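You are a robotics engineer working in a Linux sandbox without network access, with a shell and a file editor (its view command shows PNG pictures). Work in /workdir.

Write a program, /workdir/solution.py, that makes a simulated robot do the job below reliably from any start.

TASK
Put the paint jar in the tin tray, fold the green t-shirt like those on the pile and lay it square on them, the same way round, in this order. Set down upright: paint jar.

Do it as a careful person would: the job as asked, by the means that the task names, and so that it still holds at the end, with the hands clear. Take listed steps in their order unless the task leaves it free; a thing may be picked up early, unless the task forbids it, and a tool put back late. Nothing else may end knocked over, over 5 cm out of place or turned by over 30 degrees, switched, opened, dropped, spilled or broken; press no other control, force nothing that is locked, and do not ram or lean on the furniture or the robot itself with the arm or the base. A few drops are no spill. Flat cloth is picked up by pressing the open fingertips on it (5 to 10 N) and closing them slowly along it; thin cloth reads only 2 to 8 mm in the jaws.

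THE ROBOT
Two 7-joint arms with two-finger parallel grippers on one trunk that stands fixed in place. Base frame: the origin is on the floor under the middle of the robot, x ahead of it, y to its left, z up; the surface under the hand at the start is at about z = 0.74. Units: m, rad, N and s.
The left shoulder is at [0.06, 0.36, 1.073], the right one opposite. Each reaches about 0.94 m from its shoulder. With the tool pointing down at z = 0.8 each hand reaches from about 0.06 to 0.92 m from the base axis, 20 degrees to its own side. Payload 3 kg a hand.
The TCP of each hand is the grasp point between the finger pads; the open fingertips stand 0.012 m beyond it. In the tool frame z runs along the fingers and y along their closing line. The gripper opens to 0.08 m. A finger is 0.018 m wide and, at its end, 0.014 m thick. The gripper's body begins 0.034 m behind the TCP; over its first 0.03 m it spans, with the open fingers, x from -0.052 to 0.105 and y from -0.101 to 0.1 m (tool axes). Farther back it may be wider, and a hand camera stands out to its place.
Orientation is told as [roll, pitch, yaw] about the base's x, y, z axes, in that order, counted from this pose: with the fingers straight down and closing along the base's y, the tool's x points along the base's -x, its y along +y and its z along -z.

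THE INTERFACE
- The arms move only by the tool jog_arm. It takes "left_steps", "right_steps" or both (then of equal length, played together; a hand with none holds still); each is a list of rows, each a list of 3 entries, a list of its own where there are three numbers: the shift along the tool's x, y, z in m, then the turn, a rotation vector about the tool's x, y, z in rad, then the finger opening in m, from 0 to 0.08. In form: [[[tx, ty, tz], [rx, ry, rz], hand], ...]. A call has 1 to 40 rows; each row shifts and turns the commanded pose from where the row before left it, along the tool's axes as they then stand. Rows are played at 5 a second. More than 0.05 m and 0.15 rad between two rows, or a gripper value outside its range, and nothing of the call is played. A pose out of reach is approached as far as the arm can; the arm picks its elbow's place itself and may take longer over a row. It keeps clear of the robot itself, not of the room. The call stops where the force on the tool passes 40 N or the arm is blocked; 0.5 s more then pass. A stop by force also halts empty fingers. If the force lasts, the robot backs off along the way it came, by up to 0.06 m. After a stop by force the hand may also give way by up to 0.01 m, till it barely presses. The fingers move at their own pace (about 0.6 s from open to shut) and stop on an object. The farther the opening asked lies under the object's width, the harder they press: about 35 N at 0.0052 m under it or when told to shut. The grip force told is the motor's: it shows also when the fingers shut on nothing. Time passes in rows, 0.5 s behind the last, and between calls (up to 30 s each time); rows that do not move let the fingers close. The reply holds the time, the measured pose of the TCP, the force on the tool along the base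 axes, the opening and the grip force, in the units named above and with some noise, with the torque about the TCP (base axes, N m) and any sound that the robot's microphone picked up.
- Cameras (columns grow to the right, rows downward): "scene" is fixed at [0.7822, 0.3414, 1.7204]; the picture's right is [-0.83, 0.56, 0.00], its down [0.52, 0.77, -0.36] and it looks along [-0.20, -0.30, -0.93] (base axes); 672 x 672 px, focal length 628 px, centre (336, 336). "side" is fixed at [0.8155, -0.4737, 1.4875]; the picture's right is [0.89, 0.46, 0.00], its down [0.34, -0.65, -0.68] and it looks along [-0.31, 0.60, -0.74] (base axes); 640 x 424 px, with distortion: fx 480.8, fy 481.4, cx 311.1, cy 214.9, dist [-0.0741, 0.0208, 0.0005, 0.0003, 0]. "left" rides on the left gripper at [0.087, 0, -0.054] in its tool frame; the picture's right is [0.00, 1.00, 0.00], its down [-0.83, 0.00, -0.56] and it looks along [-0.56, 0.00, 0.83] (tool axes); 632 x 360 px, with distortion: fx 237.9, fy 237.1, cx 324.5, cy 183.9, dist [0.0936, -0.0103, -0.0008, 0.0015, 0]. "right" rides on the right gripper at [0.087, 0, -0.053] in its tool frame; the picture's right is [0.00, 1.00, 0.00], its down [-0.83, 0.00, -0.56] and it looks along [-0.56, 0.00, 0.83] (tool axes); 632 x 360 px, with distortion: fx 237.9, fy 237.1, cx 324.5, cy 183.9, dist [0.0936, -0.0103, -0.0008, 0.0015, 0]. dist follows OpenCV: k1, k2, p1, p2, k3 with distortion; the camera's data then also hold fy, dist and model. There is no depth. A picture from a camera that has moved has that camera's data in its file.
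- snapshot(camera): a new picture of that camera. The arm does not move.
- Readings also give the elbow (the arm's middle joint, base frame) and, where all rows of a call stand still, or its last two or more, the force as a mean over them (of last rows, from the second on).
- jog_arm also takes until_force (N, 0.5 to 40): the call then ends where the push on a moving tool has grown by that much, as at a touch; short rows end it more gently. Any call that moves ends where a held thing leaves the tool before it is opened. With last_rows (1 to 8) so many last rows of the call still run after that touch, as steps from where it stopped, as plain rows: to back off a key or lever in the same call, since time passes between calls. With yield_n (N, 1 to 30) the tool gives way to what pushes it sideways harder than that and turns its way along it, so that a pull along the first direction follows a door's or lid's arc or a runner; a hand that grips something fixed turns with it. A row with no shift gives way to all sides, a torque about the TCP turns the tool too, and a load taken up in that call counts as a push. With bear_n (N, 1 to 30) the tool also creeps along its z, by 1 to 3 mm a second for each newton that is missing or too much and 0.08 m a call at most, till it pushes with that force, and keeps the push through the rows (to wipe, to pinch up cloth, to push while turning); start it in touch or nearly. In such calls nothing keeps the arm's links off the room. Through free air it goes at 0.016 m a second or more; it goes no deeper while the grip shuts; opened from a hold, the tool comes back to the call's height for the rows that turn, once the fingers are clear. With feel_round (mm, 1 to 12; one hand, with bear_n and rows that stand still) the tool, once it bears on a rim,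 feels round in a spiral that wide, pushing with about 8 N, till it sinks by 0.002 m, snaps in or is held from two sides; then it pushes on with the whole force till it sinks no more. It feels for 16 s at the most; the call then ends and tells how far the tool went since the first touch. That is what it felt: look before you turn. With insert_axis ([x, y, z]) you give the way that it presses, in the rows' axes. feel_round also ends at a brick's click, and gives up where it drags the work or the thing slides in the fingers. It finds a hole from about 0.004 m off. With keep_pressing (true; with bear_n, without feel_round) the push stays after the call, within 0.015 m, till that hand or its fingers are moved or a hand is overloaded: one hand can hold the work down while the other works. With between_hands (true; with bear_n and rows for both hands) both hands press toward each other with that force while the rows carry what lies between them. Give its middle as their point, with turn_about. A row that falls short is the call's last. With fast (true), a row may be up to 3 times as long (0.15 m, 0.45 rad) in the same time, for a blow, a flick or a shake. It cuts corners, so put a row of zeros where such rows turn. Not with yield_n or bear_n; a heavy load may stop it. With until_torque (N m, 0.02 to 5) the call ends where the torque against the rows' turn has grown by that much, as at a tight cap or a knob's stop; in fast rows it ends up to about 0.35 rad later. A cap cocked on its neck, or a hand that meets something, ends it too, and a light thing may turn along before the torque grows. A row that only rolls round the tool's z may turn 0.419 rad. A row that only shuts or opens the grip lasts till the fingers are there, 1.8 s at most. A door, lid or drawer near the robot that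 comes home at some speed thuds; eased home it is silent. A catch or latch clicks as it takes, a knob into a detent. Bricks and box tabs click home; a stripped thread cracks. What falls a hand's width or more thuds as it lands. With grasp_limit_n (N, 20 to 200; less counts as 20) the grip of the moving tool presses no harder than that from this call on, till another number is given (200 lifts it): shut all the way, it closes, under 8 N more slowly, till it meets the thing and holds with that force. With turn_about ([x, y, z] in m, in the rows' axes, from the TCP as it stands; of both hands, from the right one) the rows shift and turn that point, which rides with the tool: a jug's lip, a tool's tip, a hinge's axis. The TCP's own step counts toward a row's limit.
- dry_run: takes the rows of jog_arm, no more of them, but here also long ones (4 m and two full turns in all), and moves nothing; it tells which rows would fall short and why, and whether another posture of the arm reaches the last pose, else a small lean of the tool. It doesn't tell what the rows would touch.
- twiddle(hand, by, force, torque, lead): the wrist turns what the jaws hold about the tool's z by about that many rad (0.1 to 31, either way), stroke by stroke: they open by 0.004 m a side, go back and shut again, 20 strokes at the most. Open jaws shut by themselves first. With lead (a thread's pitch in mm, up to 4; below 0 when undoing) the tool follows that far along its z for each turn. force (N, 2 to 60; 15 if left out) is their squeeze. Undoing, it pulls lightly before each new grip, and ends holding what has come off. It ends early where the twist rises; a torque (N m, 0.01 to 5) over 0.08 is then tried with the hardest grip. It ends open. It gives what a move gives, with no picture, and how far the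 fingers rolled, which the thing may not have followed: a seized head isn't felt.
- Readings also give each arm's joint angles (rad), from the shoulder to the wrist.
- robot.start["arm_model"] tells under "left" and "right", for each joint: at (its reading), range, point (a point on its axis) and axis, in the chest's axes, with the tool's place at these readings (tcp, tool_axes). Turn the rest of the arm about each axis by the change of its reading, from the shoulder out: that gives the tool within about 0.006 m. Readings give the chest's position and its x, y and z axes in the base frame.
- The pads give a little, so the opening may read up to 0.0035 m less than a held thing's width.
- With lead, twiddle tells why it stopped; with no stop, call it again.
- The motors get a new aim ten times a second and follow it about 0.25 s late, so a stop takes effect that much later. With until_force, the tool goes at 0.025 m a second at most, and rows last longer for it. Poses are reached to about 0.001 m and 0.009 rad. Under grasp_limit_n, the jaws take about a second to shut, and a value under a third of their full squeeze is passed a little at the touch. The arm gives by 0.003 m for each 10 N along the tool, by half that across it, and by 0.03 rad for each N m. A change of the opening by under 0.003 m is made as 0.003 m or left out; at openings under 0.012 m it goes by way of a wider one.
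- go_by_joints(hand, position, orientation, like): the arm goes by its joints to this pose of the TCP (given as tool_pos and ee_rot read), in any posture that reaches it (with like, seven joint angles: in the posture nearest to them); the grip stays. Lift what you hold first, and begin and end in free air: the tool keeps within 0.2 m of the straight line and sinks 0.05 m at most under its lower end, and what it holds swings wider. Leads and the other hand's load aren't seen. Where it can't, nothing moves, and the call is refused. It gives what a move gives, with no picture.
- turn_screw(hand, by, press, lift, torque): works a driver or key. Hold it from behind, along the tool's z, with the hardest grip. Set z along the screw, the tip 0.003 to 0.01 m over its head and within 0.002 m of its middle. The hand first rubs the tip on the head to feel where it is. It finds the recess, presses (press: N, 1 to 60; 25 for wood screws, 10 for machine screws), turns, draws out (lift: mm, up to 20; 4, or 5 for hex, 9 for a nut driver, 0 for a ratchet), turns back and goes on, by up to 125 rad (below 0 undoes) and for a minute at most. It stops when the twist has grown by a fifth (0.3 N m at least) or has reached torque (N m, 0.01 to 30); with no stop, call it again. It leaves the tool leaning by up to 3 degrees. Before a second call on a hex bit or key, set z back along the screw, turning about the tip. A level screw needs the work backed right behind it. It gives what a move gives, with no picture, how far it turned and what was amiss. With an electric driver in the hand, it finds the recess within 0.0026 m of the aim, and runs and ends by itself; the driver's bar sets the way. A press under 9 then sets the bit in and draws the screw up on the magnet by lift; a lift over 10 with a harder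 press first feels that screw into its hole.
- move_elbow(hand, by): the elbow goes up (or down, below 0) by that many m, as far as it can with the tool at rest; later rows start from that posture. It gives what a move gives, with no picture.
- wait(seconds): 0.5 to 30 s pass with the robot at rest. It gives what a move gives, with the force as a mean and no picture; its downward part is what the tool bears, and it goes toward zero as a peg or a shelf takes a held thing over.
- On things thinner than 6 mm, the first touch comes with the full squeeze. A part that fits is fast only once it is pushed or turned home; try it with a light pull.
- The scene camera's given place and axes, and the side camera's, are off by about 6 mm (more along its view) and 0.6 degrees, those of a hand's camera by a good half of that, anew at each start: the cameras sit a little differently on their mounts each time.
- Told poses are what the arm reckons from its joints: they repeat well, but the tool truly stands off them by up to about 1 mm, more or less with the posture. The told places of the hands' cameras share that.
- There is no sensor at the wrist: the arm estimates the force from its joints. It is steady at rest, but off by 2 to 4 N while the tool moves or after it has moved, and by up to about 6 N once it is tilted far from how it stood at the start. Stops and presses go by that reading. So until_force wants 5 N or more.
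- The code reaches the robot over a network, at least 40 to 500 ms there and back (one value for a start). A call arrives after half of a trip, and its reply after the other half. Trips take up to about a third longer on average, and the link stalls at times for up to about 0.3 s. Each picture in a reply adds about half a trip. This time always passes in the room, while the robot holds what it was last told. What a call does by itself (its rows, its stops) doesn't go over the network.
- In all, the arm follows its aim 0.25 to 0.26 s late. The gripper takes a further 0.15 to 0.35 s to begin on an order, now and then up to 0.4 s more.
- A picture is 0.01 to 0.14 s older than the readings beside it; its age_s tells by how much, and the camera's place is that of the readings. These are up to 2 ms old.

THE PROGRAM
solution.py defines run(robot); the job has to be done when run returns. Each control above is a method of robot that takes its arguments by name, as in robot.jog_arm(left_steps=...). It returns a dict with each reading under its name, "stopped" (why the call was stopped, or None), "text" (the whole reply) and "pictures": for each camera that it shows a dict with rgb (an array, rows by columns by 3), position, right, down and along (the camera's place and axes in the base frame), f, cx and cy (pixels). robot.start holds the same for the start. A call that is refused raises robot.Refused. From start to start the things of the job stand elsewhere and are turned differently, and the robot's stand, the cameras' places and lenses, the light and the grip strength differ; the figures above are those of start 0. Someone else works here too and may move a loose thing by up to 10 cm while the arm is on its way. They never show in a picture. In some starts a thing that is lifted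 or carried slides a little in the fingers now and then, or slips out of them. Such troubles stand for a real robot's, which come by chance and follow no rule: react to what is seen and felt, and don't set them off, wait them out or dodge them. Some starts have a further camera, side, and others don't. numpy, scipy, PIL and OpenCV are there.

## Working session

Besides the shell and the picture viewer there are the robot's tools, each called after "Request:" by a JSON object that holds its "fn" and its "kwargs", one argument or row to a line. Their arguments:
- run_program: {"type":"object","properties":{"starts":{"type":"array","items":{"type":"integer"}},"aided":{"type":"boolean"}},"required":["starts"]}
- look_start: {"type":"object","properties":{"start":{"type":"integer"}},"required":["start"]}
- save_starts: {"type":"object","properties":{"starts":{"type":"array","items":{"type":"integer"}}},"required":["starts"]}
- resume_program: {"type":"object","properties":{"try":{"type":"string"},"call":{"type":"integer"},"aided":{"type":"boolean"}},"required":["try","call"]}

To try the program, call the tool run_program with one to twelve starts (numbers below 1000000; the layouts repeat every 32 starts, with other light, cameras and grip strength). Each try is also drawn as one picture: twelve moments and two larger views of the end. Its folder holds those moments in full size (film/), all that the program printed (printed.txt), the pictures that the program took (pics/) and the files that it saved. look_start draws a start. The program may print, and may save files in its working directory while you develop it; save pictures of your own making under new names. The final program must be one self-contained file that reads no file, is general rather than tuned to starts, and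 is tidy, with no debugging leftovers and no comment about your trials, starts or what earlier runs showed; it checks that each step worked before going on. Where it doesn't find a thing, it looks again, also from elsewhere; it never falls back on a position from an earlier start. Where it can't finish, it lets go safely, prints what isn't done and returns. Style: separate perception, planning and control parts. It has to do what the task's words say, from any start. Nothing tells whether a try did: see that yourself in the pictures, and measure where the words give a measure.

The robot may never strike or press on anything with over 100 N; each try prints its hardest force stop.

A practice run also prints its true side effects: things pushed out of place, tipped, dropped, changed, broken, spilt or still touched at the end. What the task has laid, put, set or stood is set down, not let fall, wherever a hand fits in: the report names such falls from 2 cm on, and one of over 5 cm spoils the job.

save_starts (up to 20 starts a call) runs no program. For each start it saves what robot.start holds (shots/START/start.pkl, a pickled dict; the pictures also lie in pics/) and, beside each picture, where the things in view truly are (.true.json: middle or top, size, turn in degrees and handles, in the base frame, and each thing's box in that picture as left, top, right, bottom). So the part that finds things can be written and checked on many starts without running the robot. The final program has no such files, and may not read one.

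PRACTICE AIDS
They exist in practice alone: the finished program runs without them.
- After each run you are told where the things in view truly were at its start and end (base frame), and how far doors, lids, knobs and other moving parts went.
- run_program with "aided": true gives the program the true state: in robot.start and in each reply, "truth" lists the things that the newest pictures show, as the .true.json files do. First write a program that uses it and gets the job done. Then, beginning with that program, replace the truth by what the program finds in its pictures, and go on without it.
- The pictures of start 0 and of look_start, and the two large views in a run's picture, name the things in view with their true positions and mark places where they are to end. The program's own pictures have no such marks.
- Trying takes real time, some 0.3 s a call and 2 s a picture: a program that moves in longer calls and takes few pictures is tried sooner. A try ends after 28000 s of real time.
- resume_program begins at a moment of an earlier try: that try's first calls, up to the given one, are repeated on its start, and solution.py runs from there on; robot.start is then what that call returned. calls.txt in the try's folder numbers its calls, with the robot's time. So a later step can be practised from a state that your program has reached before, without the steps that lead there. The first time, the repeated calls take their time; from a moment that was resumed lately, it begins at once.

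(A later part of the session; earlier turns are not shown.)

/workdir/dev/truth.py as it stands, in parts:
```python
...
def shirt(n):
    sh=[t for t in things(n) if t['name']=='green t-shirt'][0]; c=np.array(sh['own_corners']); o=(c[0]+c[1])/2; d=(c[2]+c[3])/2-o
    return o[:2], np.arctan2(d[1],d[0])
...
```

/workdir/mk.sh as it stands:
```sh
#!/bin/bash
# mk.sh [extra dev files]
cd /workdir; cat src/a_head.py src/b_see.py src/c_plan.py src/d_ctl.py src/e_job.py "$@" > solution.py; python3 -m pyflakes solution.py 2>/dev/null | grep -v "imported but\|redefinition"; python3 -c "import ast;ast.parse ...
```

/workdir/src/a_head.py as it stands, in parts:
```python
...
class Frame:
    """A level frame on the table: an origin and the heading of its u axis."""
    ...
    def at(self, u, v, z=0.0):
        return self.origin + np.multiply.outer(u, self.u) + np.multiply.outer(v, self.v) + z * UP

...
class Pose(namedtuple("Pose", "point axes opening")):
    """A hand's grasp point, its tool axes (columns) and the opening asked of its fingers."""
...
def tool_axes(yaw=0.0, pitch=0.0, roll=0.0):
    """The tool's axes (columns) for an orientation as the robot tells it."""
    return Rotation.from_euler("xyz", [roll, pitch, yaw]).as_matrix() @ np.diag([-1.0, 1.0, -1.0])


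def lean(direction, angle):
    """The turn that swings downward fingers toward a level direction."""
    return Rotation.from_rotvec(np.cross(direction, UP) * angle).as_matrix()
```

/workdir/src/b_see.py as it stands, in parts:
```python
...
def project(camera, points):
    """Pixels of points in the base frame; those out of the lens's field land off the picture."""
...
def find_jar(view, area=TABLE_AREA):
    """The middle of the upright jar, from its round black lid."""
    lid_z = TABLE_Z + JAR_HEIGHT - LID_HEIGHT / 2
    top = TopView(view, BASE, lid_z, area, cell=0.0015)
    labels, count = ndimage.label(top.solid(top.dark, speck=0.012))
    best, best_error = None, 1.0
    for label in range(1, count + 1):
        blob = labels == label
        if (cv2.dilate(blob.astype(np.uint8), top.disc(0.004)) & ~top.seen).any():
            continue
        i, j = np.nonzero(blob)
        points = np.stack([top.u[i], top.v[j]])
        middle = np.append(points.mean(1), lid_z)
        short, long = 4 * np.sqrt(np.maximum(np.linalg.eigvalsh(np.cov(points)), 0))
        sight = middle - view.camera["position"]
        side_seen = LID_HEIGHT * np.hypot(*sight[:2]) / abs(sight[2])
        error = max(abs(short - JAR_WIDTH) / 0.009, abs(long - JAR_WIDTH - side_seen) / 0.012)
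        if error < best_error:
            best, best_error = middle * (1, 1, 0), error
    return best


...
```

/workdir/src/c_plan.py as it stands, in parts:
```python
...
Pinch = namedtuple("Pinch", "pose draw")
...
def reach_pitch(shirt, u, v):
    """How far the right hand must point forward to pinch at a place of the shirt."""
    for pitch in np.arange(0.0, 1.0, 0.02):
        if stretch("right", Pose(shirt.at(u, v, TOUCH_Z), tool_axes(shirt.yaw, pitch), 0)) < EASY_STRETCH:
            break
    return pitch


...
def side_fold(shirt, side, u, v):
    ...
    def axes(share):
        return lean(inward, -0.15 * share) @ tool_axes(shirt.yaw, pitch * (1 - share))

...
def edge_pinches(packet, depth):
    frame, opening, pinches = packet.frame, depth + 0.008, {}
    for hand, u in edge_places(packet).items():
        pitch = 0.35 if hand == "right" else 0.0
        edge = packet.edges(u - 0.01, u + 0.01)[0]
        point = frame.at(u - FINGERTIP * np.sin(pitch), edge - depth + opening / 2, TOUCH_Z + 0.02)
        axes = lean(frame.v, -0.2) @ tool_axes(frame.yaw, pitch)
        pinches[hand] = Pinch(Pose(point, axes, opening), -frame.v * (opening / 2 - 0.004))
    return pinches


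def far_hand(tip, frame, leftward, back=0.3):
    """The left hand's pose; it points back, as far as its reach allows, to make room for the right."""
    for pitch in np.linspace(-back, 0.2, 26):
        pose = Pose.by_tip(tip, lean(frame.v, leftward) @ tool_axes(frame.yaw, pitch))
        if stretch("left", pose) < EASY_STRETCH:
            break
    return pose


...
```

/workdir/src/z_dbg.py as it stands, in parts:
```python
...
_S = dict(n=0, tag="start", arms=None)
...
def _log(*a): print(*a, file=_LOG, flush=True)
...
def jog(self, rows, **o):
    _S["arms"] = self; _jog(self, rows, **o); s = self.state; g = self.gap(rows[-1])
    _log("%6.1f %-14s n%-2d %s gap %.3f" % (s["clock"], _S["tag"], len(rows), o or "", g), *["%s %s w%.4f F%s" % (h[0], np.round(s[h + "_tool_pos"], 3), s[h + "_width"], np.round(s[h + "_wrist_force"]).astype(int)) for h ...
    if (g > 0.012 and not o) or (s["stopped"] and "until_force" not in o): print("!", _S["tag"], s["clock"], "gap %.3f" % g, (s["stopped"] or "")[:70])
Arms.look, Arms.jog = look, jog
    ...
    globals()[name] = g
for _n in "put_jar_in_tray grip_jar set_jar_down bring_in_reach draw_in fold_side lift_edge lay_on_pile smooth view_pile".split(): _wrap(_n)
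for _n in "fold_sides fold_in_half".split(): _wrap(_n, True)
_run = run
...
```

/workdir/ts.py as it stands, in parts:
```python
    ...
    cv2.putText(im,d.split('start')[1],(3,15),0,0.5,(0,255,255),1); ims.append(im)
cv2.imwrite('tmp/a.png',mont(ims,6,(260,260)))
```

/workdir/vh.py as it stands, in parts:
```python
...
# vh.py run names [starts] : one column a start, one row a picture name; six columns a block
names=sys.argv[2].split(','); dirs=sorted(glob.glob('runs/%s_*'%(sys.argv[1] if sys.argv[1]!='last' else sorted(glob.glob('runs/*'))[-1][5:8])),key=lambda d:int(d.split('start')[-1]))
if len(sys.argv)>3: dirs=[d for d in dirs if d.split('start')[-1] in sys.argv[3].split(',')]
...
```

```bash
cd /workdir && sed -i 's|lid_z = TABLE_Z + JAR_HEIGHT - LID_HEIGHT / 2|lid_z = TABLE_Z + JAR_HEIGHT - LID_HEIGHT / 3|' src/b_see.py && python3 tp.py | cut -c133-190 | head -8; ./mk.sh src/z_dbg.py
cat > vv.py <<'EOF'
import sys, cv2, pickle, numpy as np, glob
exec(open('src/a_head.py').read()+open('src/b_see.py').read())
# vv.py run names [starts]; names: strip packet pile0 pile1 pile-1 ...
run=sys.argv[1] if sys.argv[1]!='last' else sorted(glob.glob('runs/*'))[-1][5:8]
names=sys.argv[2].split(','); dirs=sorted(glob.glob('runs/%s_*'%run),key=lambda d:int(d.split('start')[-1]))
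if len(sys.argv)>3: dirs=[d for d in dirs if d.split('start')[-1] in sys.argv[3].split(',')]
k=min(6,len(dirs)); N=250 if k>4 else 380; cols=[]
for d in dirs:
  col=[]
  for name in names:
    try:
        fr=pickle.load(open(d+'/frames.pkl','rb'))
        if name=='strip': f,F,uc,r,z=sorted(glob.glob(d+'/v*_fold_sides.pkl'))[-1],fr['bring_in_reach'],0.22,0.26,0.746
        elif name=='packet': f,F,uc,r,z=sorted(glob.glob(d+'/v*_fold_in_half.pkl'))[-1],fr['fold_in_half'],0.115,0.16,0.75
        else: f,F,uc,r,z=sorted(glob.glob(d+'/v*_view_pile.pkl'))[int(name[4:])],fr['lay_on_pile'],0,0.16,0.797
        p=pickle.load(open(f,'rb'))[0]
    except Exception as e: col.append(np.zeros((N,N,3),np.uint8)); continue
    U,V=np.meshgrid(np.linspace(uc+r,uc-r,N),np.linspace(r,-r,N),indexing='ij')
    im=np.ascontiguousarray(cv2.remap(p['rgb'],*project(p,Frame(*F).at(U,V,z)),cv2.INTER_CUBIC)[...,::-1])
    im=np.clip(im*(130/max(30,np.median(im[...,1])))**0.8,0,255).astype(np.uint8)
    if name.startswith('pile'):
        for v in (-0.0945,0.0945): im[::6,int((r-v)/(2*r)*N)]=(0,0,255)
        for u in (-0.1145,0.1145): im[int((r-u)/(2*r)*N),::6]=(0,0,255)
    cv2.putText(im,d.split('start')[-1]+' '+name,(3,15),0,0.45,(0,255,255),1); col.append(im)
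  cols.append(np.vstack(col))
while len(cols)%k: cols.append(0*cols[0])
cv2.imwrite('tmp/a.png',np.vstack([np.hstack(cols[i:i+k]) for i in range(0,len(cols),k)]))
EOF
```

```text
r   2.9   3.7 |   3.9   3.2 |   4.2   3.0 |   5.9   3.0 wa
r  -0.5  -3.4 |  -0.3  -2.3 |   1.1  -2.0 |   3.3  -2.5 wa
r  -4.9  -4.2 |  -2.7  -2.1 |  -1.4  -1.9 |  -0.4  -1.7 wa
r  -3.4   0.3 |  -0.6   0.7 |    None     |   1.6   1.2 wa
r  -2.1  -0.2 |  -0.6  -1.9 |  -0.2  -2.2 |   1.6  -0.9 wa
r  -5.7  -4.2 |  -3.8  -4.0 |  -3.0  -2.7 |  -2.3  -3.0 wa
r   4.2   4.4 |  -0.5   5.2 |  -0.8   5.3 |   0.9   7.1 wa
r   1.3  -2.5 |  -0.2  -2.4 |   0.3  -2.1 |   1.2  -2.3 wa
```

Request:
{"fn": "run_program", "kwargs": {
  "starts": [18,3]
}}

```text
start 18: the program ran to its end; ended at 112 s after 86 calls; force stops 0; side effects: none; picture: runs/031_start18/film.png
truly, at the start (base frame, m): paint jar middle [0.766, 0.198, 0.764], turned 83.0 degrees; tin tray top [0.766, 0.307, 0.744], turned -100.0 degrees; green t-shirt middle [0.646, -0.152, 0.742], its own corners (two of the hem, then the upper outer ends) [[0.417, -0.323, 0.742], [0.412, 0.01, 0.742], [0.757, 0.102, 0.743], [0.765, -0.402, 0.743]], the middle of its top edge [0.849, -0.149, 0.742], 100% lying open; folded green t-shirt middle [0.539, 0.298, 0.771], turned -90.0 degrees; folded green t-shirt middle [0.538, 0.289, 0.75], turned -93.0 degrees; tin tray middle [0.766, 0.307, 0.75], turned -100.0 degrees
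truly, at the end (base frame, m): paint jar middle [0.763, 0.307, 0.768], turned 83.0 degrees; tin tray top [0.766, 0.307, 0.744], turned -100.0 degrees; green t-shirt middle [0.629, -0.127, 0.745], its own corners (two of the hem, then the upper outer ends) [[0.407, -0.235, 0.747], [0.395, 0.009, 0.742], [0.74, 0.099, 0.742], [0.749, -0.19, 0.759]], the middle of its top edge [0.83, -0.153, 0.742], 80% lying open; folded green t-shirt middle [0.539, 0.298, 0.771], turned -90.0 degrees; folded green t-shirt middle [0.538, 0.289, 0.75], turned -93.0 degrees
! fold_side 49.2 gap 0.068 
! fold_side 50.0 gap 0.067 
! fold_side 51.0 gap 0.066 
! fold_side 51.7 gap 0.066 
! fold_side 52.5 gap 0.063 
! fold_side 53.3 gap 0.063 
! fold_side 54.0 gap 0.061 
! fold_side 54.8 gap 0.060 
! fold_side 55.6 gap 0.060 
! fold_side 56.5 gap 0.059 
A side fold ended early: the arm cannot follow its path
! fold_side 64.6 gap 0.077 
! fold_side 65.4 gap 0.076 
! fold_side 66.3 gap 0.075 
! fold_side 67.3 gap 0.074 
! fold_side 68.1 gap 0.072 
! fold_side 68.9 gap 0.071 
! fold_side 69.6 gap 0.069 
! fold_side 70.4 gap 0.069 
! fold_side 71.2 gap 0.068 
! fold_side 72.0 gap 0.067 
A side fold ended early: the arm cannot follow its path
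! fold_side 80.5 gap 0.074 
! fold_side 81.5 gap 0.074 
! fold_side 82.4 gap 0.072 
! fold_side 83.3 gap 0.071 
! fold_side 84.2 gap 0.070 
! fold_side 85.0 gap 0.070 
! fold_side 85.9 gap 0.068 
! fold_side 86.9 gap 0.066 
! fold_side 87.8 gap 0.066 
! fold_side 88.7 gap 0.065 
A side fold ended early: the arm cannot follow its path
! fold_side 97.0 gap 0.075 
! fold_side 97.8 gap 0.073 
! fold_side 98.6 gap 0.072 
! fold_side 99.6 gap 0.071 
! fold_side 100.3 gap 0.070 
! fold_side 101.1 gap 0.069 
! fold_side 101.9 gap 0.068 
! fold_side 102.7 gap 0.067 
! fold_side 103.4 gap 0.066 
! fold_side 104.2 gap 0.066 
A side fold ended early: the arm cannot follow its path
Not done: the shirt folded, the shirt on the pile (the shirt's sides did not stay folded in).

start 3: the program ran to its end; ended at 88 s after 49 calls; force stops 0; side effects: none; picture: runs/031_start3/film.png
truly, at the start (base frame, m): paint jar middle [0.785, 0.201, 0.764], turned 78.0 degrees; tin tray top [0.752, 0.381, 0.744], turned -112.0 degrees; green t-shirt middle [0.645, -0.192, 0.742], its own corners (two of the hem, then the upper outer ends) [[0.434, -0.384, 0.742], [0.396, -0.054, 0.742], [0.73, 0.071, 0.743], [0.788, -0.43, 0.743]], the middle of its top edge [0.846, -0.169, 0.742], 100% lying open; folded green t-shirt middle [0.518, 0.344, 0.771], turned -99.0 degrees; folded green t-shirt middle [0.514, 0.331, 0.75], turned -102.0 degrees; tin tray middle [0.752, 0.381, 0.75], turned -112.0 degrees
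truly, at the end (base frame, m): paint jar middle [0.751, 0.38, 0.768], turned 78.0 degrees; tin tray top [0.752, 0.381, 0.744], turned -112.0 degrees; green t-shirt middle [0.531, -0.215, 0.753], its own corners (two of the hem, then the upper outer ends) [[0.634, -0.267, 0.76], [0.612, -0.13, 0.764], [0.562, -0.173, 0.751], [0.572, -0.257, 0.75]], the middle of its top edge [0.644, -0.203, 0.742], 27% lying open
! lift_edge 85.1 gap 0.101 stopped in row 3 (left hand): the arm was blocked (arm near the other 
Not done: the shirt on the pile (stopped in row 3 (left hand): the arm was blocked (arm near the other arm); the commanded pose is now the measured one).
B(len 0.436 w 0.181 0.183) B(len 0.218 w 0.187 0.182)
```

```bash
cd /workdir; sed -n 16,42p runs/031_start18/log.txt | cut -c1-170; echo; tail -32 runs/031_start3/log.txt | cut -c1-220
```

```text
  27.9 draw_in        n13  gap 0.002 l [ 0.441 -0.041  0.76 ] w0.0746 F[ 1  2 -2] r [ 0.445 -0.27   0.759] w0.0750 F[-1  0  1] el 0.22 
  29.8 draw_in        n7  {'bear_n': 5} gap 0.005 l [ 0.441 -0.041  0.755] w0.0746 F[0 3 5] r [ 0.445 -0.27   0.755] w0.0749 F[-1  0  4] el 0.22 
  30.8 draw_in        n2  {'bear_n': 5} gap 0.001 l [ 0.422 -0.042  0.755] w0.0746 F[1 2 5] r [ 0.426 -0.27   0.755] w0.0750 F[0 1 5] el 0.21 
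  34.1 draw_in        n13  gap 0.003 l [0.522 0.28  1.158] w0.0796 F[ 0  2 -1] r [ 0.571 -0.152  1.138] w0.0800 F[-1  1  0] el 0.35 
== draw_in 
== bring_in_reach F(0.393 -0.156 0.4)
  37.5 fold_side      n10  gap 0.002 r [ 0.725 -0.36   0.807] w0.0400 F[0 0 0] el 0.35 
  38.5 fold_side      n2   gap 0.001 r [ 0.725 -0.358  0.758] w0.0400 F[0 0 0] el 0.35 
  40.4 fold_side      n7  {'bear_n': 7} gap 0.003 r [ 0.726 -0.358  0.754] w0.0400 F[-1  0  7] el 0.35 
  42.3 fold_side      n4  {'bear_n': 7} gap 0.001 r [ 0.726 -0.338  0.755] w0.0043 F[0 0 5] el 0.35 
  45.3 fold_side      n12  gap 0.004 r [ 0.73  -0.16   0.764] w0.0043 F[-1  0  1] el 0.35 
  47.7 fold_side      n7   gap 0.001 r [ 0.729 -0.122  0.824] w0.0303 F[-1  0  0] el 0.35 
== fold_side 
  49.2 fold_side      n4   gap 0.068 r [ 0.722 -0.004  0.814] w0.0403 F[-1  1 -1] el 0.35 
  50.0 fold_side      n2   gap 0.067 r [ 0.721 -0.002  0.815] w0.0403 F[-1  1  0] el 0.35 
  51.0 fold_side      n2   gap 0.066 r [ 0.721 -0.002  0.815] w0.0403 F[-1  2 -1] el 0.35 
  51.7 fold_side      n2   gap 0.066 r [ 0.72  -0.002  0.815] w0.0403 F[0 1 0] el 0.35 
  52.5 fold_side      n2   gap 0.063 r [0.719 0.    0.814] w0.0403 F[0 0 0] el 0.35 
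  53.3 fold_side      n2   gap 0.063 r [0.718 0.001 0.815] w0.0403 F[0 1 1] el 0.35 
  54.0 fold_side      n2   gap 0.061 r [0.717 0.002 0.815] w0.0403 F[-1  1  1] el 0.35 
  54.8 fold_side      n2   gap 0.060 r [0.717 0.004 0.815] w0.0403 F[1 1 0] el 0.35 
  55.6 fold_side      n2   gap 0.060 r [0.716 0.003 0.815] w0.0403 F[1 1 0] el 0.35 
  56.5 fold_side      n2   gap 0.059 r [0.715 0.004 0.814] w0.0403 F[0 1 0] el 0.35 
  59.2 fold_sides     n7   gap 0.001 r [0.715 0.004 0.9  ] w0.0653 F[0 0 0] el 0.35 
  61.6 fold_sides     n8   gap 0.002 r [ 0.573 -0.154  1.141] w0.0800 F[-1  1 -1] el 0.35 
  64.6 fold_side      n10  gap 0.077 r [0.694 0.014 0.87 ] w0.0400 F[0 1 0] el 0.35 
  65.4 fold_side      n2   gap 0.076 r [0.693 0.014 0.869] w0.0400 F[0 1 0] el 0.35 

  24.6 put_jar_in_tray n9   gap 0.002 l [0.519 0.279 1.16 ] w0.0800 F[ 1 -1  0] el 0.35 
== put_jar_in_tray 
  27.3 bring_in_reach n1   gap 0.001 r [ 0.592 -0.2    1.14 ] w0.0800 F[1 1 0] el 0.35 
== bring_in_reach F(0.415 -0.222 6.6)
  30.9 fold_side      n10  gap 0.004 r [ 0.766 -0.389  0.809] w0.0400 F[-2  0  0] el 0.35 
  32.2 fold_side      n2   gap 0.002 r [ 0.766 -0.388  0.756] w0.0400 F[ 0 -1  0] el 0.35 
  34.4 fold_side      n7  {'bear_n': 7} gap 0.001 r [ 0.767 -0.388  0.755] w0.0400 F[-1 -1  7] el 0.35 
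  36.0 fold_side      n4  {'bear_n': 7} gap 0.001 r [ 0.766 -0.368  0.755] w0.0040 F[ 0 -1  8] el 0.35 
  39.1 fold_side      n12  gap 0.005 r [ 0.749 -0.19   0.764] w0.0039 F[-1  0  1] el 0.35 
  41.6 fold_side      n7   gap 0.001 r [ 0.744 -0.151  0.823] w0.0299 F[0 0 0] el 0.35 
== fold_side 
  43.3 fold_side      n4   gap 0.001 r [0.719 0.02  0.807] w0.0399 F[ 0  0 -1] el 0.35 
  44.6 fold_side      n2   gap 0.001 r [0.719 0.02  0.757] w0.0399 F[ 0  0 -2] el 0.35 
  46.7 fold_side      n7  {'bear_n': 7} gap 0.003 r [0.72  0.02  0.755] w0.0399 F[-2 -2  7] el 0.35 
  48.7 fold_side      n4  {'bear_n': 7} gap 0.001 r [0.722 0.001 0.755] w0.0042 F[ 0 -1  6] el 0.35 
  51.9 fold_side      n12  gap 0.005 r [ 0.748 -0.176  0.769] w0.0041 F[-2  0  1] el 0.35 
  54.4 fold_side      n7   gap 0.001 r [ 0.753 -0.214  0.828] w0.0301 F[-2  1  0] el 0.35 
== fold_side 
  56.8 fold_sides     n8   gap 0.002 r [ 0.594 -0.201  1.14 ] w0.0796 F[ 0  0 -1] el 0.35 
== fold_sides B(len 0.436 w 0.181 0.183)
  60.5 fold_in_half   n12  gap 0.003 l [ 0.509 -0.062  0.885] w0.0335 F[0 0 2] r [ 0.544 -0.36   0.885] w0.0344 F[-1  2  1] el 0.27 
  62.4 fold_in_half   n5   gap 0.002 l [ 0.422 -0.152  0.763] w0.0335 F[-1 -1  0] r [ 0.437 -0.294  0.764] w0.0344 F[-1  0  2] el 0.17 
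  64.5 fold_in_half   n7  {'bear_n': 7} gap 0.006 l [ 0.422 -0.155  0.758] w0.0334 F[-2  0  7] r [ 0.437 -0.292  0.759] w0.0344 F[-4  0  6] el 0.17 
  66.2 fold_in_half   n4  {'bear_n': 7} gap 0.002 l [ 0.439 -0.154  0.759] w0.0034 F[0 0 6] r [ 0.452 -0.29   0.76 ] w0.0043 F[-4 -1  7] el 0.17 
  69.3 fold_in_half   n12  gap 0.005 l [ 0.299 -0.169  0.905] w0.0034 F[ 1 -2 -1] r [ 0.313 -0.305  0.908] w0.0040 F[ 0  1 -2] el 0.24 
  72.6 fold_in_half   n12  gap 0.002 l [ 0.596 -0.137  0.78 ] w0.0034 F[ 0 -1  0] r [ 0.61  -0.271  0.78 ] w0.0041 F[0 1 0] el 0.22 
  75.1 fold_in_half   n7   gap 0.001 l [ 0.634 -0.132  0.84 ] w0.0344 F[-1  0  1] r [ 0.648 -0.266  0.84 ] w0.0341 F[ 1  0 -2] el 0.23 
  79.3 fold_in_half   n17  gap 0.002 l [0.477 0.35  1.052] w0.0796 F[ 0 -2  0] r [ 0.479 -0.217  1.08 ] w0.0800 F[0 0 0] el 0.35 
== fold_in_half B(len 0.218 w 0.187 0.182)
  83.2 lift_edge      n10  gap 0.003 l [ 0.581 -0.05   0.901] w0.0396 F[ 0 -1  1] r [ 0.414 -0.228  0.902] w0.0400 F[-1 -1  0] el 0.27 
  85.1 lift_edge      n4   gap 0.101 l [ 0.589 -0.082  0.855] w0.0396 F[ 2  2 -1] r [ 0.429 -0.195  0.857] w0.0400 F[ 0 -3 -2] el 0.30 stopped in row 3 (left hand): the arm was blocked (arm near the other arm); the 
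  87.4 start          n6   gap 0.004 l [ 0.588 -0.083  0.903] w0.0646 F[ 0 -1  0] r [ 0.428 -0.192  0.902] w0.0650 F[-2  0 -2] el 0.30 
```

```bash
cd /workdir/src && python3 - <<'EOF'
s=open('a_head.py').read()
s=s.rstrip('\n')+'''


def leaning(frame, forward=0.0, leftward=0.0):
    """The axes of a hand square to a frame, its fingers swung along u and then along v."""
    return lean(frame.v, leftward) @ lean(frame.u, forward) @ tool_axes(frame.yaw)


'''
open('a_head.py','w').write(s)
s=open('c_plan.py').read()
for a,b in (('tool_axes(shirt.yaw, pitch), 0)','leaning(shirt, pitch), 0)'),
 ('lean(inward, -0.15 * share) @ tool_axes(shirt.yaw, pitch * (1 - share))','leaning(shirt, pitch * (1 - share), 0.15 * side * share)'),
 ('''        axes = lean(frame.v, -0.2) @ tool_axes(frame.yaw, pitch)
        pinches[hand] = Pinch(Pose(point, axes, opening)''','''        pinches[hand] = Pinch(Pose(point, leaning(frame, pitch, -0.2), opening)'''),
 ('lean(frame.v, leftward) @ tool_axes(frame.yaw, pitch)','leaning(frame, pitch, leftward)')):
    assert a in s,a
    s=s.replace(a,b)
open('c_plan.py','w').write(s)
s=open('z_dbg.py').read()
s=s.replace('''print("!", _S["tag"]''','''_log(s["text"][:600]); _S["bad"] = _S.get("bad", 0) + 1; _S["bad"] < 5 and print("!", _S["tag"]''')
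open('z_dbg.py','w').write(s)
EOF
cd ..; ./mk.sh src/z_dbg.py
```

```text
(no output)
```

Request:
{"fn": "run_program", "kwargs": {
  "starts": [18,3,0,1,2,5,7,8,13,22,24,29]
}}

```text
start 18: the program ran to its end; ended at 128 s after 77 calls; force stops 0; side effects: none; picture: runs/032_start18/film.png
truly, at the start (base frame, m): paint jar middle [0.766, 0.198, 0.764], turned 83.0 degrees; tin tray top [0.766, 0.307, 0.744], turned -100.0 degrees; green t-shirt middle [0.646, -0.152, 0.742], its own corners (two of the hem, then the upper outer ends) [[0.417, -0.323, 0.742], [0.412, 0.01, 0.742], [0.757, 0.102, 0.743], [0.765, -0.402, 0.743]], the middle of its top edge [0.849, -0.149, 0.742], 100% lying open; folded green t-shirt middle [0.539, 0.298, 0.771], turned -90.0 degrees; folded green t-shirt middle [0.538, 0.289, 0.75], turned -93.0 degrees; tin tray middle [0.766, 0.307, 0.75], turned -100.0 degrees
truly, at the end (base frame, m): paint jar middle [0.763, 0.306, 0.768], turned 83.0 degrees; tin tray top [0.766, 0.307, 0.744], turned -100.0 degrees; green t-shirt middle [0.532, 0.277, 0.791], its own corners (two of the hem, then the upper outer ends) [[0.634, 0.357, 0.783], [0.618, 0.191, 0.76], [0.57, 0.314, 0.795], [0.553, 0.246, 0.783]], the middle of its top edge [0.639, 0.272, 0.786], 27% lying open; folded green t-shirt middle [0.539, 0.298, 0.771], turned -90.0 degrees; folded green t-shirt middle [0.538, 0.289, 0.75], turned -93.0 degrees; tin tray middle [0.766, 0.307, 0.75], turned -100.0 degrees
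B(len 0.439 w 0.176 0.185) B(len 0.227 w 0.188 0.184)

start 3: the program ran to its end; ended at 122 s after 64 calls; force stops 0; side effects: none; picture: runs/032_start3/film.png
truly, at the start (base frame, m): paint jar middle [0.785, 0.201, 0.764], turned 78.0 degrees; tin tray top [0.752, 0.381, 0.744], turned -112.0 degrees; green t-shirt middle [0.645, -0.192, 0.742], its own corners (two of the hem, then the upper outer ends) [[0.434, -0.384, 0.742], [0.396, -0.054, 0.742], [0.73, 0.071, 0.743], [0.788, -0.43, 0.743]], the middle of its top edge [0.846, -0.169, 0.742], 100% lying open; folded green t-shirt middle [0.518, 0.344, 0.771], turned -99.0 degrees; folded green t-shirt middle [0.514, 0.331, 0.75], turned -102.0 degrees; tin tray middle [0.752, 0.381, 0.75], turned -112.0 degrees
truly, at the end (base frame, m): paint jar middle [0.751, 0.38, 0.768], turned 78.0 degrees; tin tray top [0.752, 0.381, 0.744], turned -112.0 degrees; green t-shirt middle [0.504, 0.346, 0.795], its own corners (two of the hem, then the upper outer ends) [[0.627, 0.397, 0.783], [0.578, 0.249, 0.789], [0.537, 0.392, 0.794], [0.516, 0.288, 0.783]], the middle of its top edge [0.615, 0.344, 0.788], 27% lying open; folded green t-shirt middle [0.518, 0.344, 0.771], turned -99.0 degrees; folded green t-shirt middle [0.514, 0.331, 0.75], turned -102.0 degrees; tin tray middle [0.752, 0.381, 0.75], turned -112.0 degrees
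! lay_on_pile 110.5 gap 0.265 
! lay_on_pile 112.4 gap 0.226 
! smooth 119.2 gap 0.015 stopped in row 6 (left hand): the arm was blocked; the commanded pose 
Not done: the shirt on the pile (stopped in row 6 (left hand): the arm was blocked; the commanded pose is now the measured one).
B(len 0.436 w 0.174 0.182) B(len 0.224 w 0.184 0.180)

start 0: the program ran to its end; ended at 140 s after 80 calls; force stops 0; side effects: none; picture: runs/032_start0/film.png
truly, at the start (base frame, m): paint jar middle [0.762, 0.219, 0.764], turned -107.0 degrees; tin tray top [0.775, 0.363, 0.744], turned -75.0 degrees; green t-shirt middle [0.687, -0.167, 0.742], its own corners (two of the hem, then the upper outer ends) [[0.455, -0.332, 0.742], [0.456, 0.001, 0.742], [0.803, 0.085, 0.743], [0.801, -0.42, 0.743]], the middle of its top edge [0.89, -0.168, 0.742], 100% lying open; folded green t-shirt middle [0.506, 0.278, 0.771], turned -92.0 degrees; folded green t-shirt middle [0.504, 0.267, 0.75], turned -94.0 degrees; tin tray middle [0.775, 0.363, 0.75], turned -75.0 degrees
truly, at the end (base frame, m): paint jar middle [0.777, 0.366, 0.768], turned -107.0 degrees; tin tray top [0.775, 0.363, 0.744], turned -75.0 degrees; green t-shirt middle [0.498, 0.266, 0.795], its own corners (two of the hem, then the upper outer ends) [[0.611, 0.336, 0.783], [0.592, 0.194, 0.789], [0.52, 0.248, 0.79], [0.528, 0.228, 0.783]], the middle of its top edge [0.604, 0.259, 0.789], 27% lying open; folded green t-shirt middle [0.506, 0.278, 0.771], turned -92.0 degrees; folded green t-shirt middle [0.504, 0.267, 0.75], turned -94.0 degrees; tin tray middle [0.775, 0.363, 0.75], turned -75.0 degrees
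! lay_on_pile 114.2 gap 0.159 
! lay_on_pile 115.5 gap 0.129 
! lay_on_pile 116.3 gap 0.129 
B(len 0.435 w 0.172 0.183) B(len 0.217 w 0.183 0.182)

start 1: the program ran to its end; ended at 124 s after 72 calls; force stops 0; side effects: none; picture: runs/032_start1/film.png
truly, at the start (base frame, m): paint jar middle [0.612, 0.181, 0.764], turned -23.0 degrees; tin tray top [0.837, 0.258, 0.744], turned -104.0 degrees; green t-shirt middle [0.628, -0.182, 0.742], its own corners (two of the hem, then the upper outer ends) [[0.427, -0.384, 0.742], [0.372, -0.056, 0.742], [0.7, 0.086, 0.743], [0.783, -0.412, 0.743]], the middle of its top edge [0.828, -0.149, 0.742], 100% lying open; folded green t-shirt middle [0.538, 0.379, 0.771], turned -89.0 degrees; folded green t-shirt middle [0.537, 0.37, 0.75], turned -92.0 degrees; tin tray middle [0.837, 0.258, 0.75], turned -104.0 degrees
truly, at the end (base frame, m): paint jar middle [0.837, 0.254, 0.768], turned -24.0 degrees; tin tray top [0.837, 0.258, 0.744], turned -104.0 degrees; green t-shirt middle [0.524, 0.342, 0.787], its own corners (two of the hem, then the upper outer ends) [[0.625, 0.446, 0.783], [0.606, 0.267, 0.751], [0.551, 0.387, 0.791], [0.546, 0.347, 0.783]], the middle of its top edge [0.639, 0.322, 0.783], 29% lying open; folded green t-shirt middle [0.538, 0.379, 0.771], turned -89.0 degrees; folded green t-shirt middle [0.537, 0.37, 0.75], turned -92.0 degrees
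B(len 0.449 w 0.180 0.180) B(len 0.234 w 0.183 0.185)

start 2: the program ran to its end; ended at 138 s after 72 calls; force stops 0; side effects: none; picture: runs/032_start2/film.png
truly, at the start (base frame, m): paint jar middle [0.718, 0.163, 0.764], turned 61.0 degrees; tin tray top [0.758, 0.363, 0.744], turned -104.0 degrees; green t-shirt middle [0.644, -0.183, 0.742], its own corners (two of the hem, then the upper outer ends) [[0.411, -0.347, 0.742], [0.414, -0.014, 0.742], [0.762, 0.068, 0.743], [0.756, -0.437, 0.743]], the middle of its top edge [0.847, -0.185, 0.742], 100% lying open; folded green t-shirt middle [0.522, 0.376, 0.771], turned -82.0 degrees; folded green t-shirt middle [0.524, 0.373, 0.75], turned -84.0 degrees; tin tray middle [0.758, 0.363, 0.75], turned -104.0 degrees
truly, at the end (base frame, m): paint jar middle [0.755, 0.361, 0.768], turned 60.0 degrees; tin tray top [0.758, 0.363, 0.744], turned -104.0 degrees; green t-shirt middle [0.498, 0.368, 0.795], its own corners (two of the hem, then the upper outer ends) [[0.596, 0.487, 0.778], [0.601, 0.296, 0.787], [0.513, 0.398, 0.791], [0.451, 0.324, 0.783]], the middle of its top edge [0.584, 0.423, 0.789], 28% lying open; folded green t-shirt middle [0.522, 0.376, 0.771], turned -82.0 degrees; folded green t-shirt middle [0.524, 0.373, 0.75], turned -84.0 degrees; tin tray middle [0.758, 0.363, 0.75], turned -104.0 degrees
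B(len 0.426 w 0.172 0.178) B(len 0.213 w 0.180 0.178)

start 5: the program ran to its end; ended at 105 s after 59 calls; force stops 0; side effects: none; picture: runs/032_start5/film.png
truly, at the start (base frame, m): paint jar middle [0.752, 0.16, 0.764], turned 116.0 degrees; tin tray top [0.812, 0.373, 0.744], turned -120.0 degrees; green t-shirt middle [0.717, -0.141, 0.742], its own corners (two of the hem, then the upper outer ends) [[0.47, -0.282, 0.742], [0.504, 0.049, 0.742], [0.857, 0.099, 0.743], [0.805, -0.403, 0.743]], the middle of its top edge [0.919, -0.161, 0.742], 100% lying open; folded green t-shirt middle [0.568, 0.3, 0.771], turned -79.0 degrees; folded green t-shirt middle [0.57, 0.298, 0.75], turned -81.0 degrees
truly, at the end (base frame, m): paint jar middle [0.811, 0.369, 0.768], turned 117.0 degrees; tin tray top [0.812, 0.373, 0.744], turned -120.0 degrees; green t-shirt middle [0.507, 0.135, 0.774], its own corners (two of the hem, then the upper outer ends) [[0.555, 0.044, 0.742], [0.57, 0.108, 0.741], [0.482, 0.119, 0.77], [0.529, 0.065, 0.741]], the middle of its top edge [0.536, 0.108, 0.76], 17% lying open; folded green t-shirt middle [0.568, 0.3, 0.771], turned -79.0 degrees; folded green t-shirt middle [0.57, 0.298, 0.75], turned -81.0 degrees; tin tray middle [0.812, 0.373, 0.75], turned -120.0 degrees
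! lay_on_pile 102.7 gap 0.302 stopped in row 15 (left hand): the arm was blocked (forearm on somethi
Not done: the shirt on the pile (stopped in row 15 (left hand): the arm was blocked (forearm on something outside); the commanded pose is now the measured one).
B(len 0.431 w 0.180 0.179) B(len 0.213 w 0.184 0.180)

start 7: the program ran to its end; ended at 118 s after 57 calls; force stops 0; side effects: none; picture: runs/032_start7/film.png
truly, at the start (base frame, m): paint jar middle [0.613, 0.112, 0.764], turned 14.0 degrees; tin tray top [0.773, 0.364, 0.744], turned -80.0 degrees; green t-shirt middle [0.693, -0.156, 0.742], its own corners (two of the hem, then the upper outer ends) [[0.466, -0.328, 0.742], [0.458, 0.005, 0.742], [0.802, 0.099, 0.743], [0.814, -0.405, 0.743]], the middle of its top edge [0.896, -0.151, 0.742], 100% lying open; folded green t-shirt middle [0.51, 0.316, 0.771], turned -83.0 degrees; folded green t-shirt middle [0.512, 0.312, 0.75], turned -86.0 degrees; tin tray middle [0.773, 0.364, 0.75], turned -80.0 degrees
truly, at the end (base frame, m): paint jar middle [0.772, 0.36, 0.768], turned 14.0 degrees; tin tray top [0.773, 0.364, 0.744], turned -80.0 degrees; green t-shirt middle [0.56, -0.174, 0.753], its own corners (two of the hem, then the upper outer ends) [[0.654, -0.226, 0.765], [0.64, -0.114, 0.766], [0.598, -0.14, 0.749], [0.595, -0.207, 0.753]], the middle of its top edge [0.671, -0.164, 0.742], 26% lying open
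! lift_edge 113.8 gap 0.120 stopped in row 1 (left hand): the arm was blocked (arm near the other 
Not done: the shirt on the pile (stopped in row 1 (left hand): the arm was blocked (arm near the other arm); the commanded pose is now the measured one).
B(len 0.443 w 0.178 0.182) B(len 0.225 w 0.183 0.182)

start 8: the program ran to its end; ended at 136 s after 72 calls; force stops 0; side effects: none; picture: runs/032_start8/film.png
truly, at the start (base frame, m): paint jar middle [0.715, 0.158, 0.764], turned -130.0 degrees; tin tray top [0.783, 0.349, 0.744], turned -92.0 degrees; green t-shirt middle [0.632, -0.173, 0.742], its own corners (two of the hem, then the upper outer ends) [[0.435, -0.379, 0.742], [0.374, -0.052, 0.742], [0.698, 0.096, 0.743], [0.791, -0.4, 0.743]], the middle of its top edge [0.831, -0.136, 0.742], 100% lying open; folded green t-shirt middle [0.523, 0.34, 0.771], turned -72.0 degrees; folded green t-shirt middle [0.525, 0.335, 0.75], turned -75.0 degrees; tin tray middle [0.783, 0.349, 0.75], turned -92.0 degrees
truly, at the end (base frame, m): paint jar middle [0.782, 0.355, 0.768], turned -131.0 degrees; tin tray top [0.783, 0.349, 0.744], turned -92.0 degrees; green t-shirt middle [0.516, 0.311, 0.79], its own corners (two of the hem, then the upper outer ends) [[0.589, 0.423, 0.783], [0.62, 0.259, 0.766], [0.551, 0.34, 0.788], [0.529, 0.298, 0.783]], the middle of its top edge [0.624, 0.343, 0.784], 30% lying open; folded green t-shirt middle [0.523, 0.34, 0.771], turned -72.0 degrees; folded green t-shirt middle [0.525, 0.335, 0.75], turned -75.0 degrees; tin tray middle [0.783, 0.349, 0.75], turned -92.0 degrees
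B(len 0.443 w 0.184 0.187) B(len 0.230 w 0.190 0.187)

start 13: the program ran to its end; ended at 103 s after 59 calls; force stops 1, the hardest at 55 N; side effects: none; picture: runs/032_start13/film.png
truly, at the start (base frame, m): paint jar middle [0.626, 0.203, 0.764], turned -127.0 degrees; tin tray top [0.683, 0.376, 0.744], turned -113.0 degrees; green t-shirt middle [0.494, -0.108, 0.742], its own corners (two of the hem, then the upper outer ends) [[0.27, -0.284, 0.742], [0.256, 0.049, 0.742], [0.598, 0.149, 0.743], [0.619, -0.355, 0.743]], the middle of its top edge [0.697, -0.099, 0.742], 100% lying open; folded green t-shirt middle [0.427, 0.287, 0.771], turned -96.0 degrees; tin tray middle [0.683, 0.376, 0.75], turned -113.0 degrees; folded green t-shirt middle [0.424, 0.273, 0.75], turned -99.0 degrees
truly, at the end (base frame, m): paint jar middle [0.688, 0.373, 0.768], turned -127.0 degrees; tin tray top [0.683, 0.376, 0.744], turned -113.0 degrees; green t-shirt middle [0.413, 0.28, 0.795], its own corners (two of the hem, then the upper outer ends) [[0.537, 0.343, 0.783], [0.503, 0.185, 0.784], [0.438, 0.324, 0.794], [0.411, 0.225, 0.783]], the middle of its top edge [0.52, 0.297, 0.789], 27% lying open; folded green t-shirt middle [0.427, 0.287, 0.771], turned -96.0 degrees; folded green t-shirt middle [0.424, 0.273, 0.75], turned -99.0 degrees; tin tray middle [0.683, 0.376, 0.75], turned -113.0 degrees
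! lay_on_pile 96.6 gap 0.271 
! lay_on_pile 99.3 gap 0.234 
! lay_on_pile 101.4 gap 0.207 stopped in row 3 (left hand): the force on the tool passed its limit a
Not done: the shirt on the pile (stopped in row 3 (left hand): the force on the tool passed its limit at 55 N (the readings are from after the stop) (hand on the other arm); the commanded pose is now the measured one).
B(len 0.446 w 0.180 0.185) B(len 0.226 w 0.183 0.186)

start 22: the program ran to its end; ended at 111 s after 60 calls; force stops 1, the hardest at 52 N; side effects: none; picture: runs/032_start22/film.png
truly, at the start (base frame, m): paint jar middle [0.78, 0.175, 0.764], turned -163.0 degrees; tin tray top [0.663, 0.377, 0.744], turned -60.0 degrees; green t-shirt middle [0.55, -0.16, 0.742], its own corners (two of the hem, then the upper outer ends) [[0.294, -0.286, 0.742], [0.349, 0.043, 0.742], [0.705, 0.07, 0.743], [0.621, -0.428, 0.743]], the middle of its top edge [0.75, -0.194, 0.742], 100% lying open; folded green t-shirt middle [0.418, 0.286, 0.771], turned -95.0 degrees; folded green t-shirt middle [0.416, 0.273, 0.75], turned -97.0 degrees; tin tray middle [0.663, 0.377, 0.75], turned -60.0 degrees
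truly, at the end (base frame, m): paint jar middle [0.667, 0.379, 0.768], turned -163.0 degrees; tin tray top [0.663, 0.377, 0.744], turned -60.0 degrees; green t-shirt middle [0.404, 0.282, 0.795], its own corners (two of the hem, then the upper outer ends) [[0.513, 0.342, 0.783], [0.491, 0.197, 0.789], [0.434, 0.325, 0.793], [0.408, 0.238, 0.783]], the middle of its top edge [0.512, 0.284, 0.789], 26% lying open; folded green t-shirt middle [0.418, 0.286, 0.771], turned -95.0 degrees; folded green t-shirt middle [0.416, 0.273, 0.75], turned -97.0 degrees; tin tray middle [0.663, 0.377, 0.75], turned -60.0 degrees
! lay_on_pile 106.2 gap 0.250 
! lay_on_pile 108.9 gap 0.203 stopped in row 4 (left hand): the force on the tool passed its limit a
Not done: the shirt on the pile (stopped in row 4 (left hand): the force on the tool passed its limit at 52 N (the readings are from after the stop) (hand on the other arm); the commanded pose is now the measured one).
B(len 0.437 w 0.173 0.181) B(len 0.222 w 0.183 0.181)

start 24: the program ran to its end; ended at 124 s after 72 calls; force stops 0; side effects: none; picture: runs/032_start24/film.png
truly, at the start (base frame, m): paint jar middle [0.785, 0.175, 0.764], turned 89.0 degrees; tin tray top [0.817, 0.362, 0.744], turned -107.0 degrees; green t-shirt middle [0.657, -0.148, 0.742], its own corners (two of the hem, then the upper outer ends) [[0.493, -0.381, 0.742], [0.383, -0.067, 0.742], [0.682, 0.128, 0.743], [0.848, -0.349, 0.743]], the middle of its top edge [0.848, -0.081, 0.742], 100% lying open; folded green t-shirt middle [0.524, 0.378, 0.771], turned -80.0 degrees; folded green t-shirt middle [0.526, 0.376, 0.75], turned -82.0 degrees; tin tray middle [0.817, 0.362, 0.75], turned -107.0 degrees
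truly, at the end (base frame, m): paint jar middle [0.81, 0.342, 0.768], turned 89.0 degrees; tin tray top [0.817, 0.362, 0.744], turned -107.0 degrees; green t-shirt middle [0.513, 0.36, 0.793], its own corners (two of the hem, then the upper outer ends) [[0.61, 0.465, 0.783], [0.62, 0.294, 0.784], [0.52, 0.394, 0.791], [0.548, 0.329, 0.783]], the middle of its top edge [0.62, 0.376, 0.789], 28% lying open; folded green t-shirt middle [0.524, 0.378, 0.771], turned -80.0 degrees; folded green t-shirt middle [0.526, 0.376, 0.75], turned -82.0 degrees
! set_jar_down 15.8 gap 0.002 stopped in row 7 (left hand): the held thing left the tool; the comman
Taking the jar again: stopped in row 7 (left hand): the held thing left the tool; the commanded pose is now the measured one
B(len 0.435 w 0.186 0.182) B(len 0.223 w 0.185 0.182)

start 29: the program ran to its end; ended at 140 s after 65 calls; force stops 0; side effects: none; picture: runs/032_start29/film.png
truly, at the start (base frame, m): paint jar middle [0.724, 0.197, 0.764], turned -137.0 degrees; tin tray top [0.811, 0.34, 0.744], turned -79.0 degrees; green t-shirt middle [0.668, -0.168, 0.742], its own corners (two of the hem, then the upper outer ends) [[0.435, -0.333, 0.742], [0.438, 0.0, 0.742], [0.785, 0.083, 0.743], [0.781, -0.422, 0.743]], the middle of its top edge [0.871, -0.17, 0.742], 100% lying open; folded green t-shirt middle [0.568, 0.385, 0.771], turned -78.0 degrees; folded green t-shirt middle [0.57, 0.383, 0.75], turned -81.0 degrees; tin tray middle [0.811, 0.34, 0.75], turned -79.0 degrees
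truly, at the end (base frame, m): paint jar middle [0.813, 0.338, 0.768], turned -137.0 degrees; tin tray top [0.811, 0.34, 0.744], turned -79.0 degrees; green t-shirt middle [0.566, 0.386, 0.796], its own corners (two of the hem, then the upper outer ends) [[0.664, 0.47, 0.78], [0.668, 0.328, 0.786], [0.573, 0.39, 0.791], [0.601, 0.354, 0.783]], the middle of its top edge [0.671, 0.408, 0.786], 27% lying open; folded green t-shirt middle [0.568, 0.385, 0.771], turned -78.0 degrees; folded green t-shirt middle [0.57, 0.383, 0.75], turned -81.0 degrees; tin tray middle [0.811, 0.34, 0.75], turned -79.0 degrees
! smooth 137.4 gap 0.019 stopped in row 6 (left hand): the arm was blocked; the commanded pose 
Not done: the shirt on the pile (stopped in row 6 (left hand): the arm was blocked; the commanded pose is now the measured one).
B(len 0.438 w 0.172 0.182) B(len 0.220 w 0.179 0.180)
```

```bash
cd /workdir; python3 vv.py last packet,pile0,pile1
```

```text
(no output)
```

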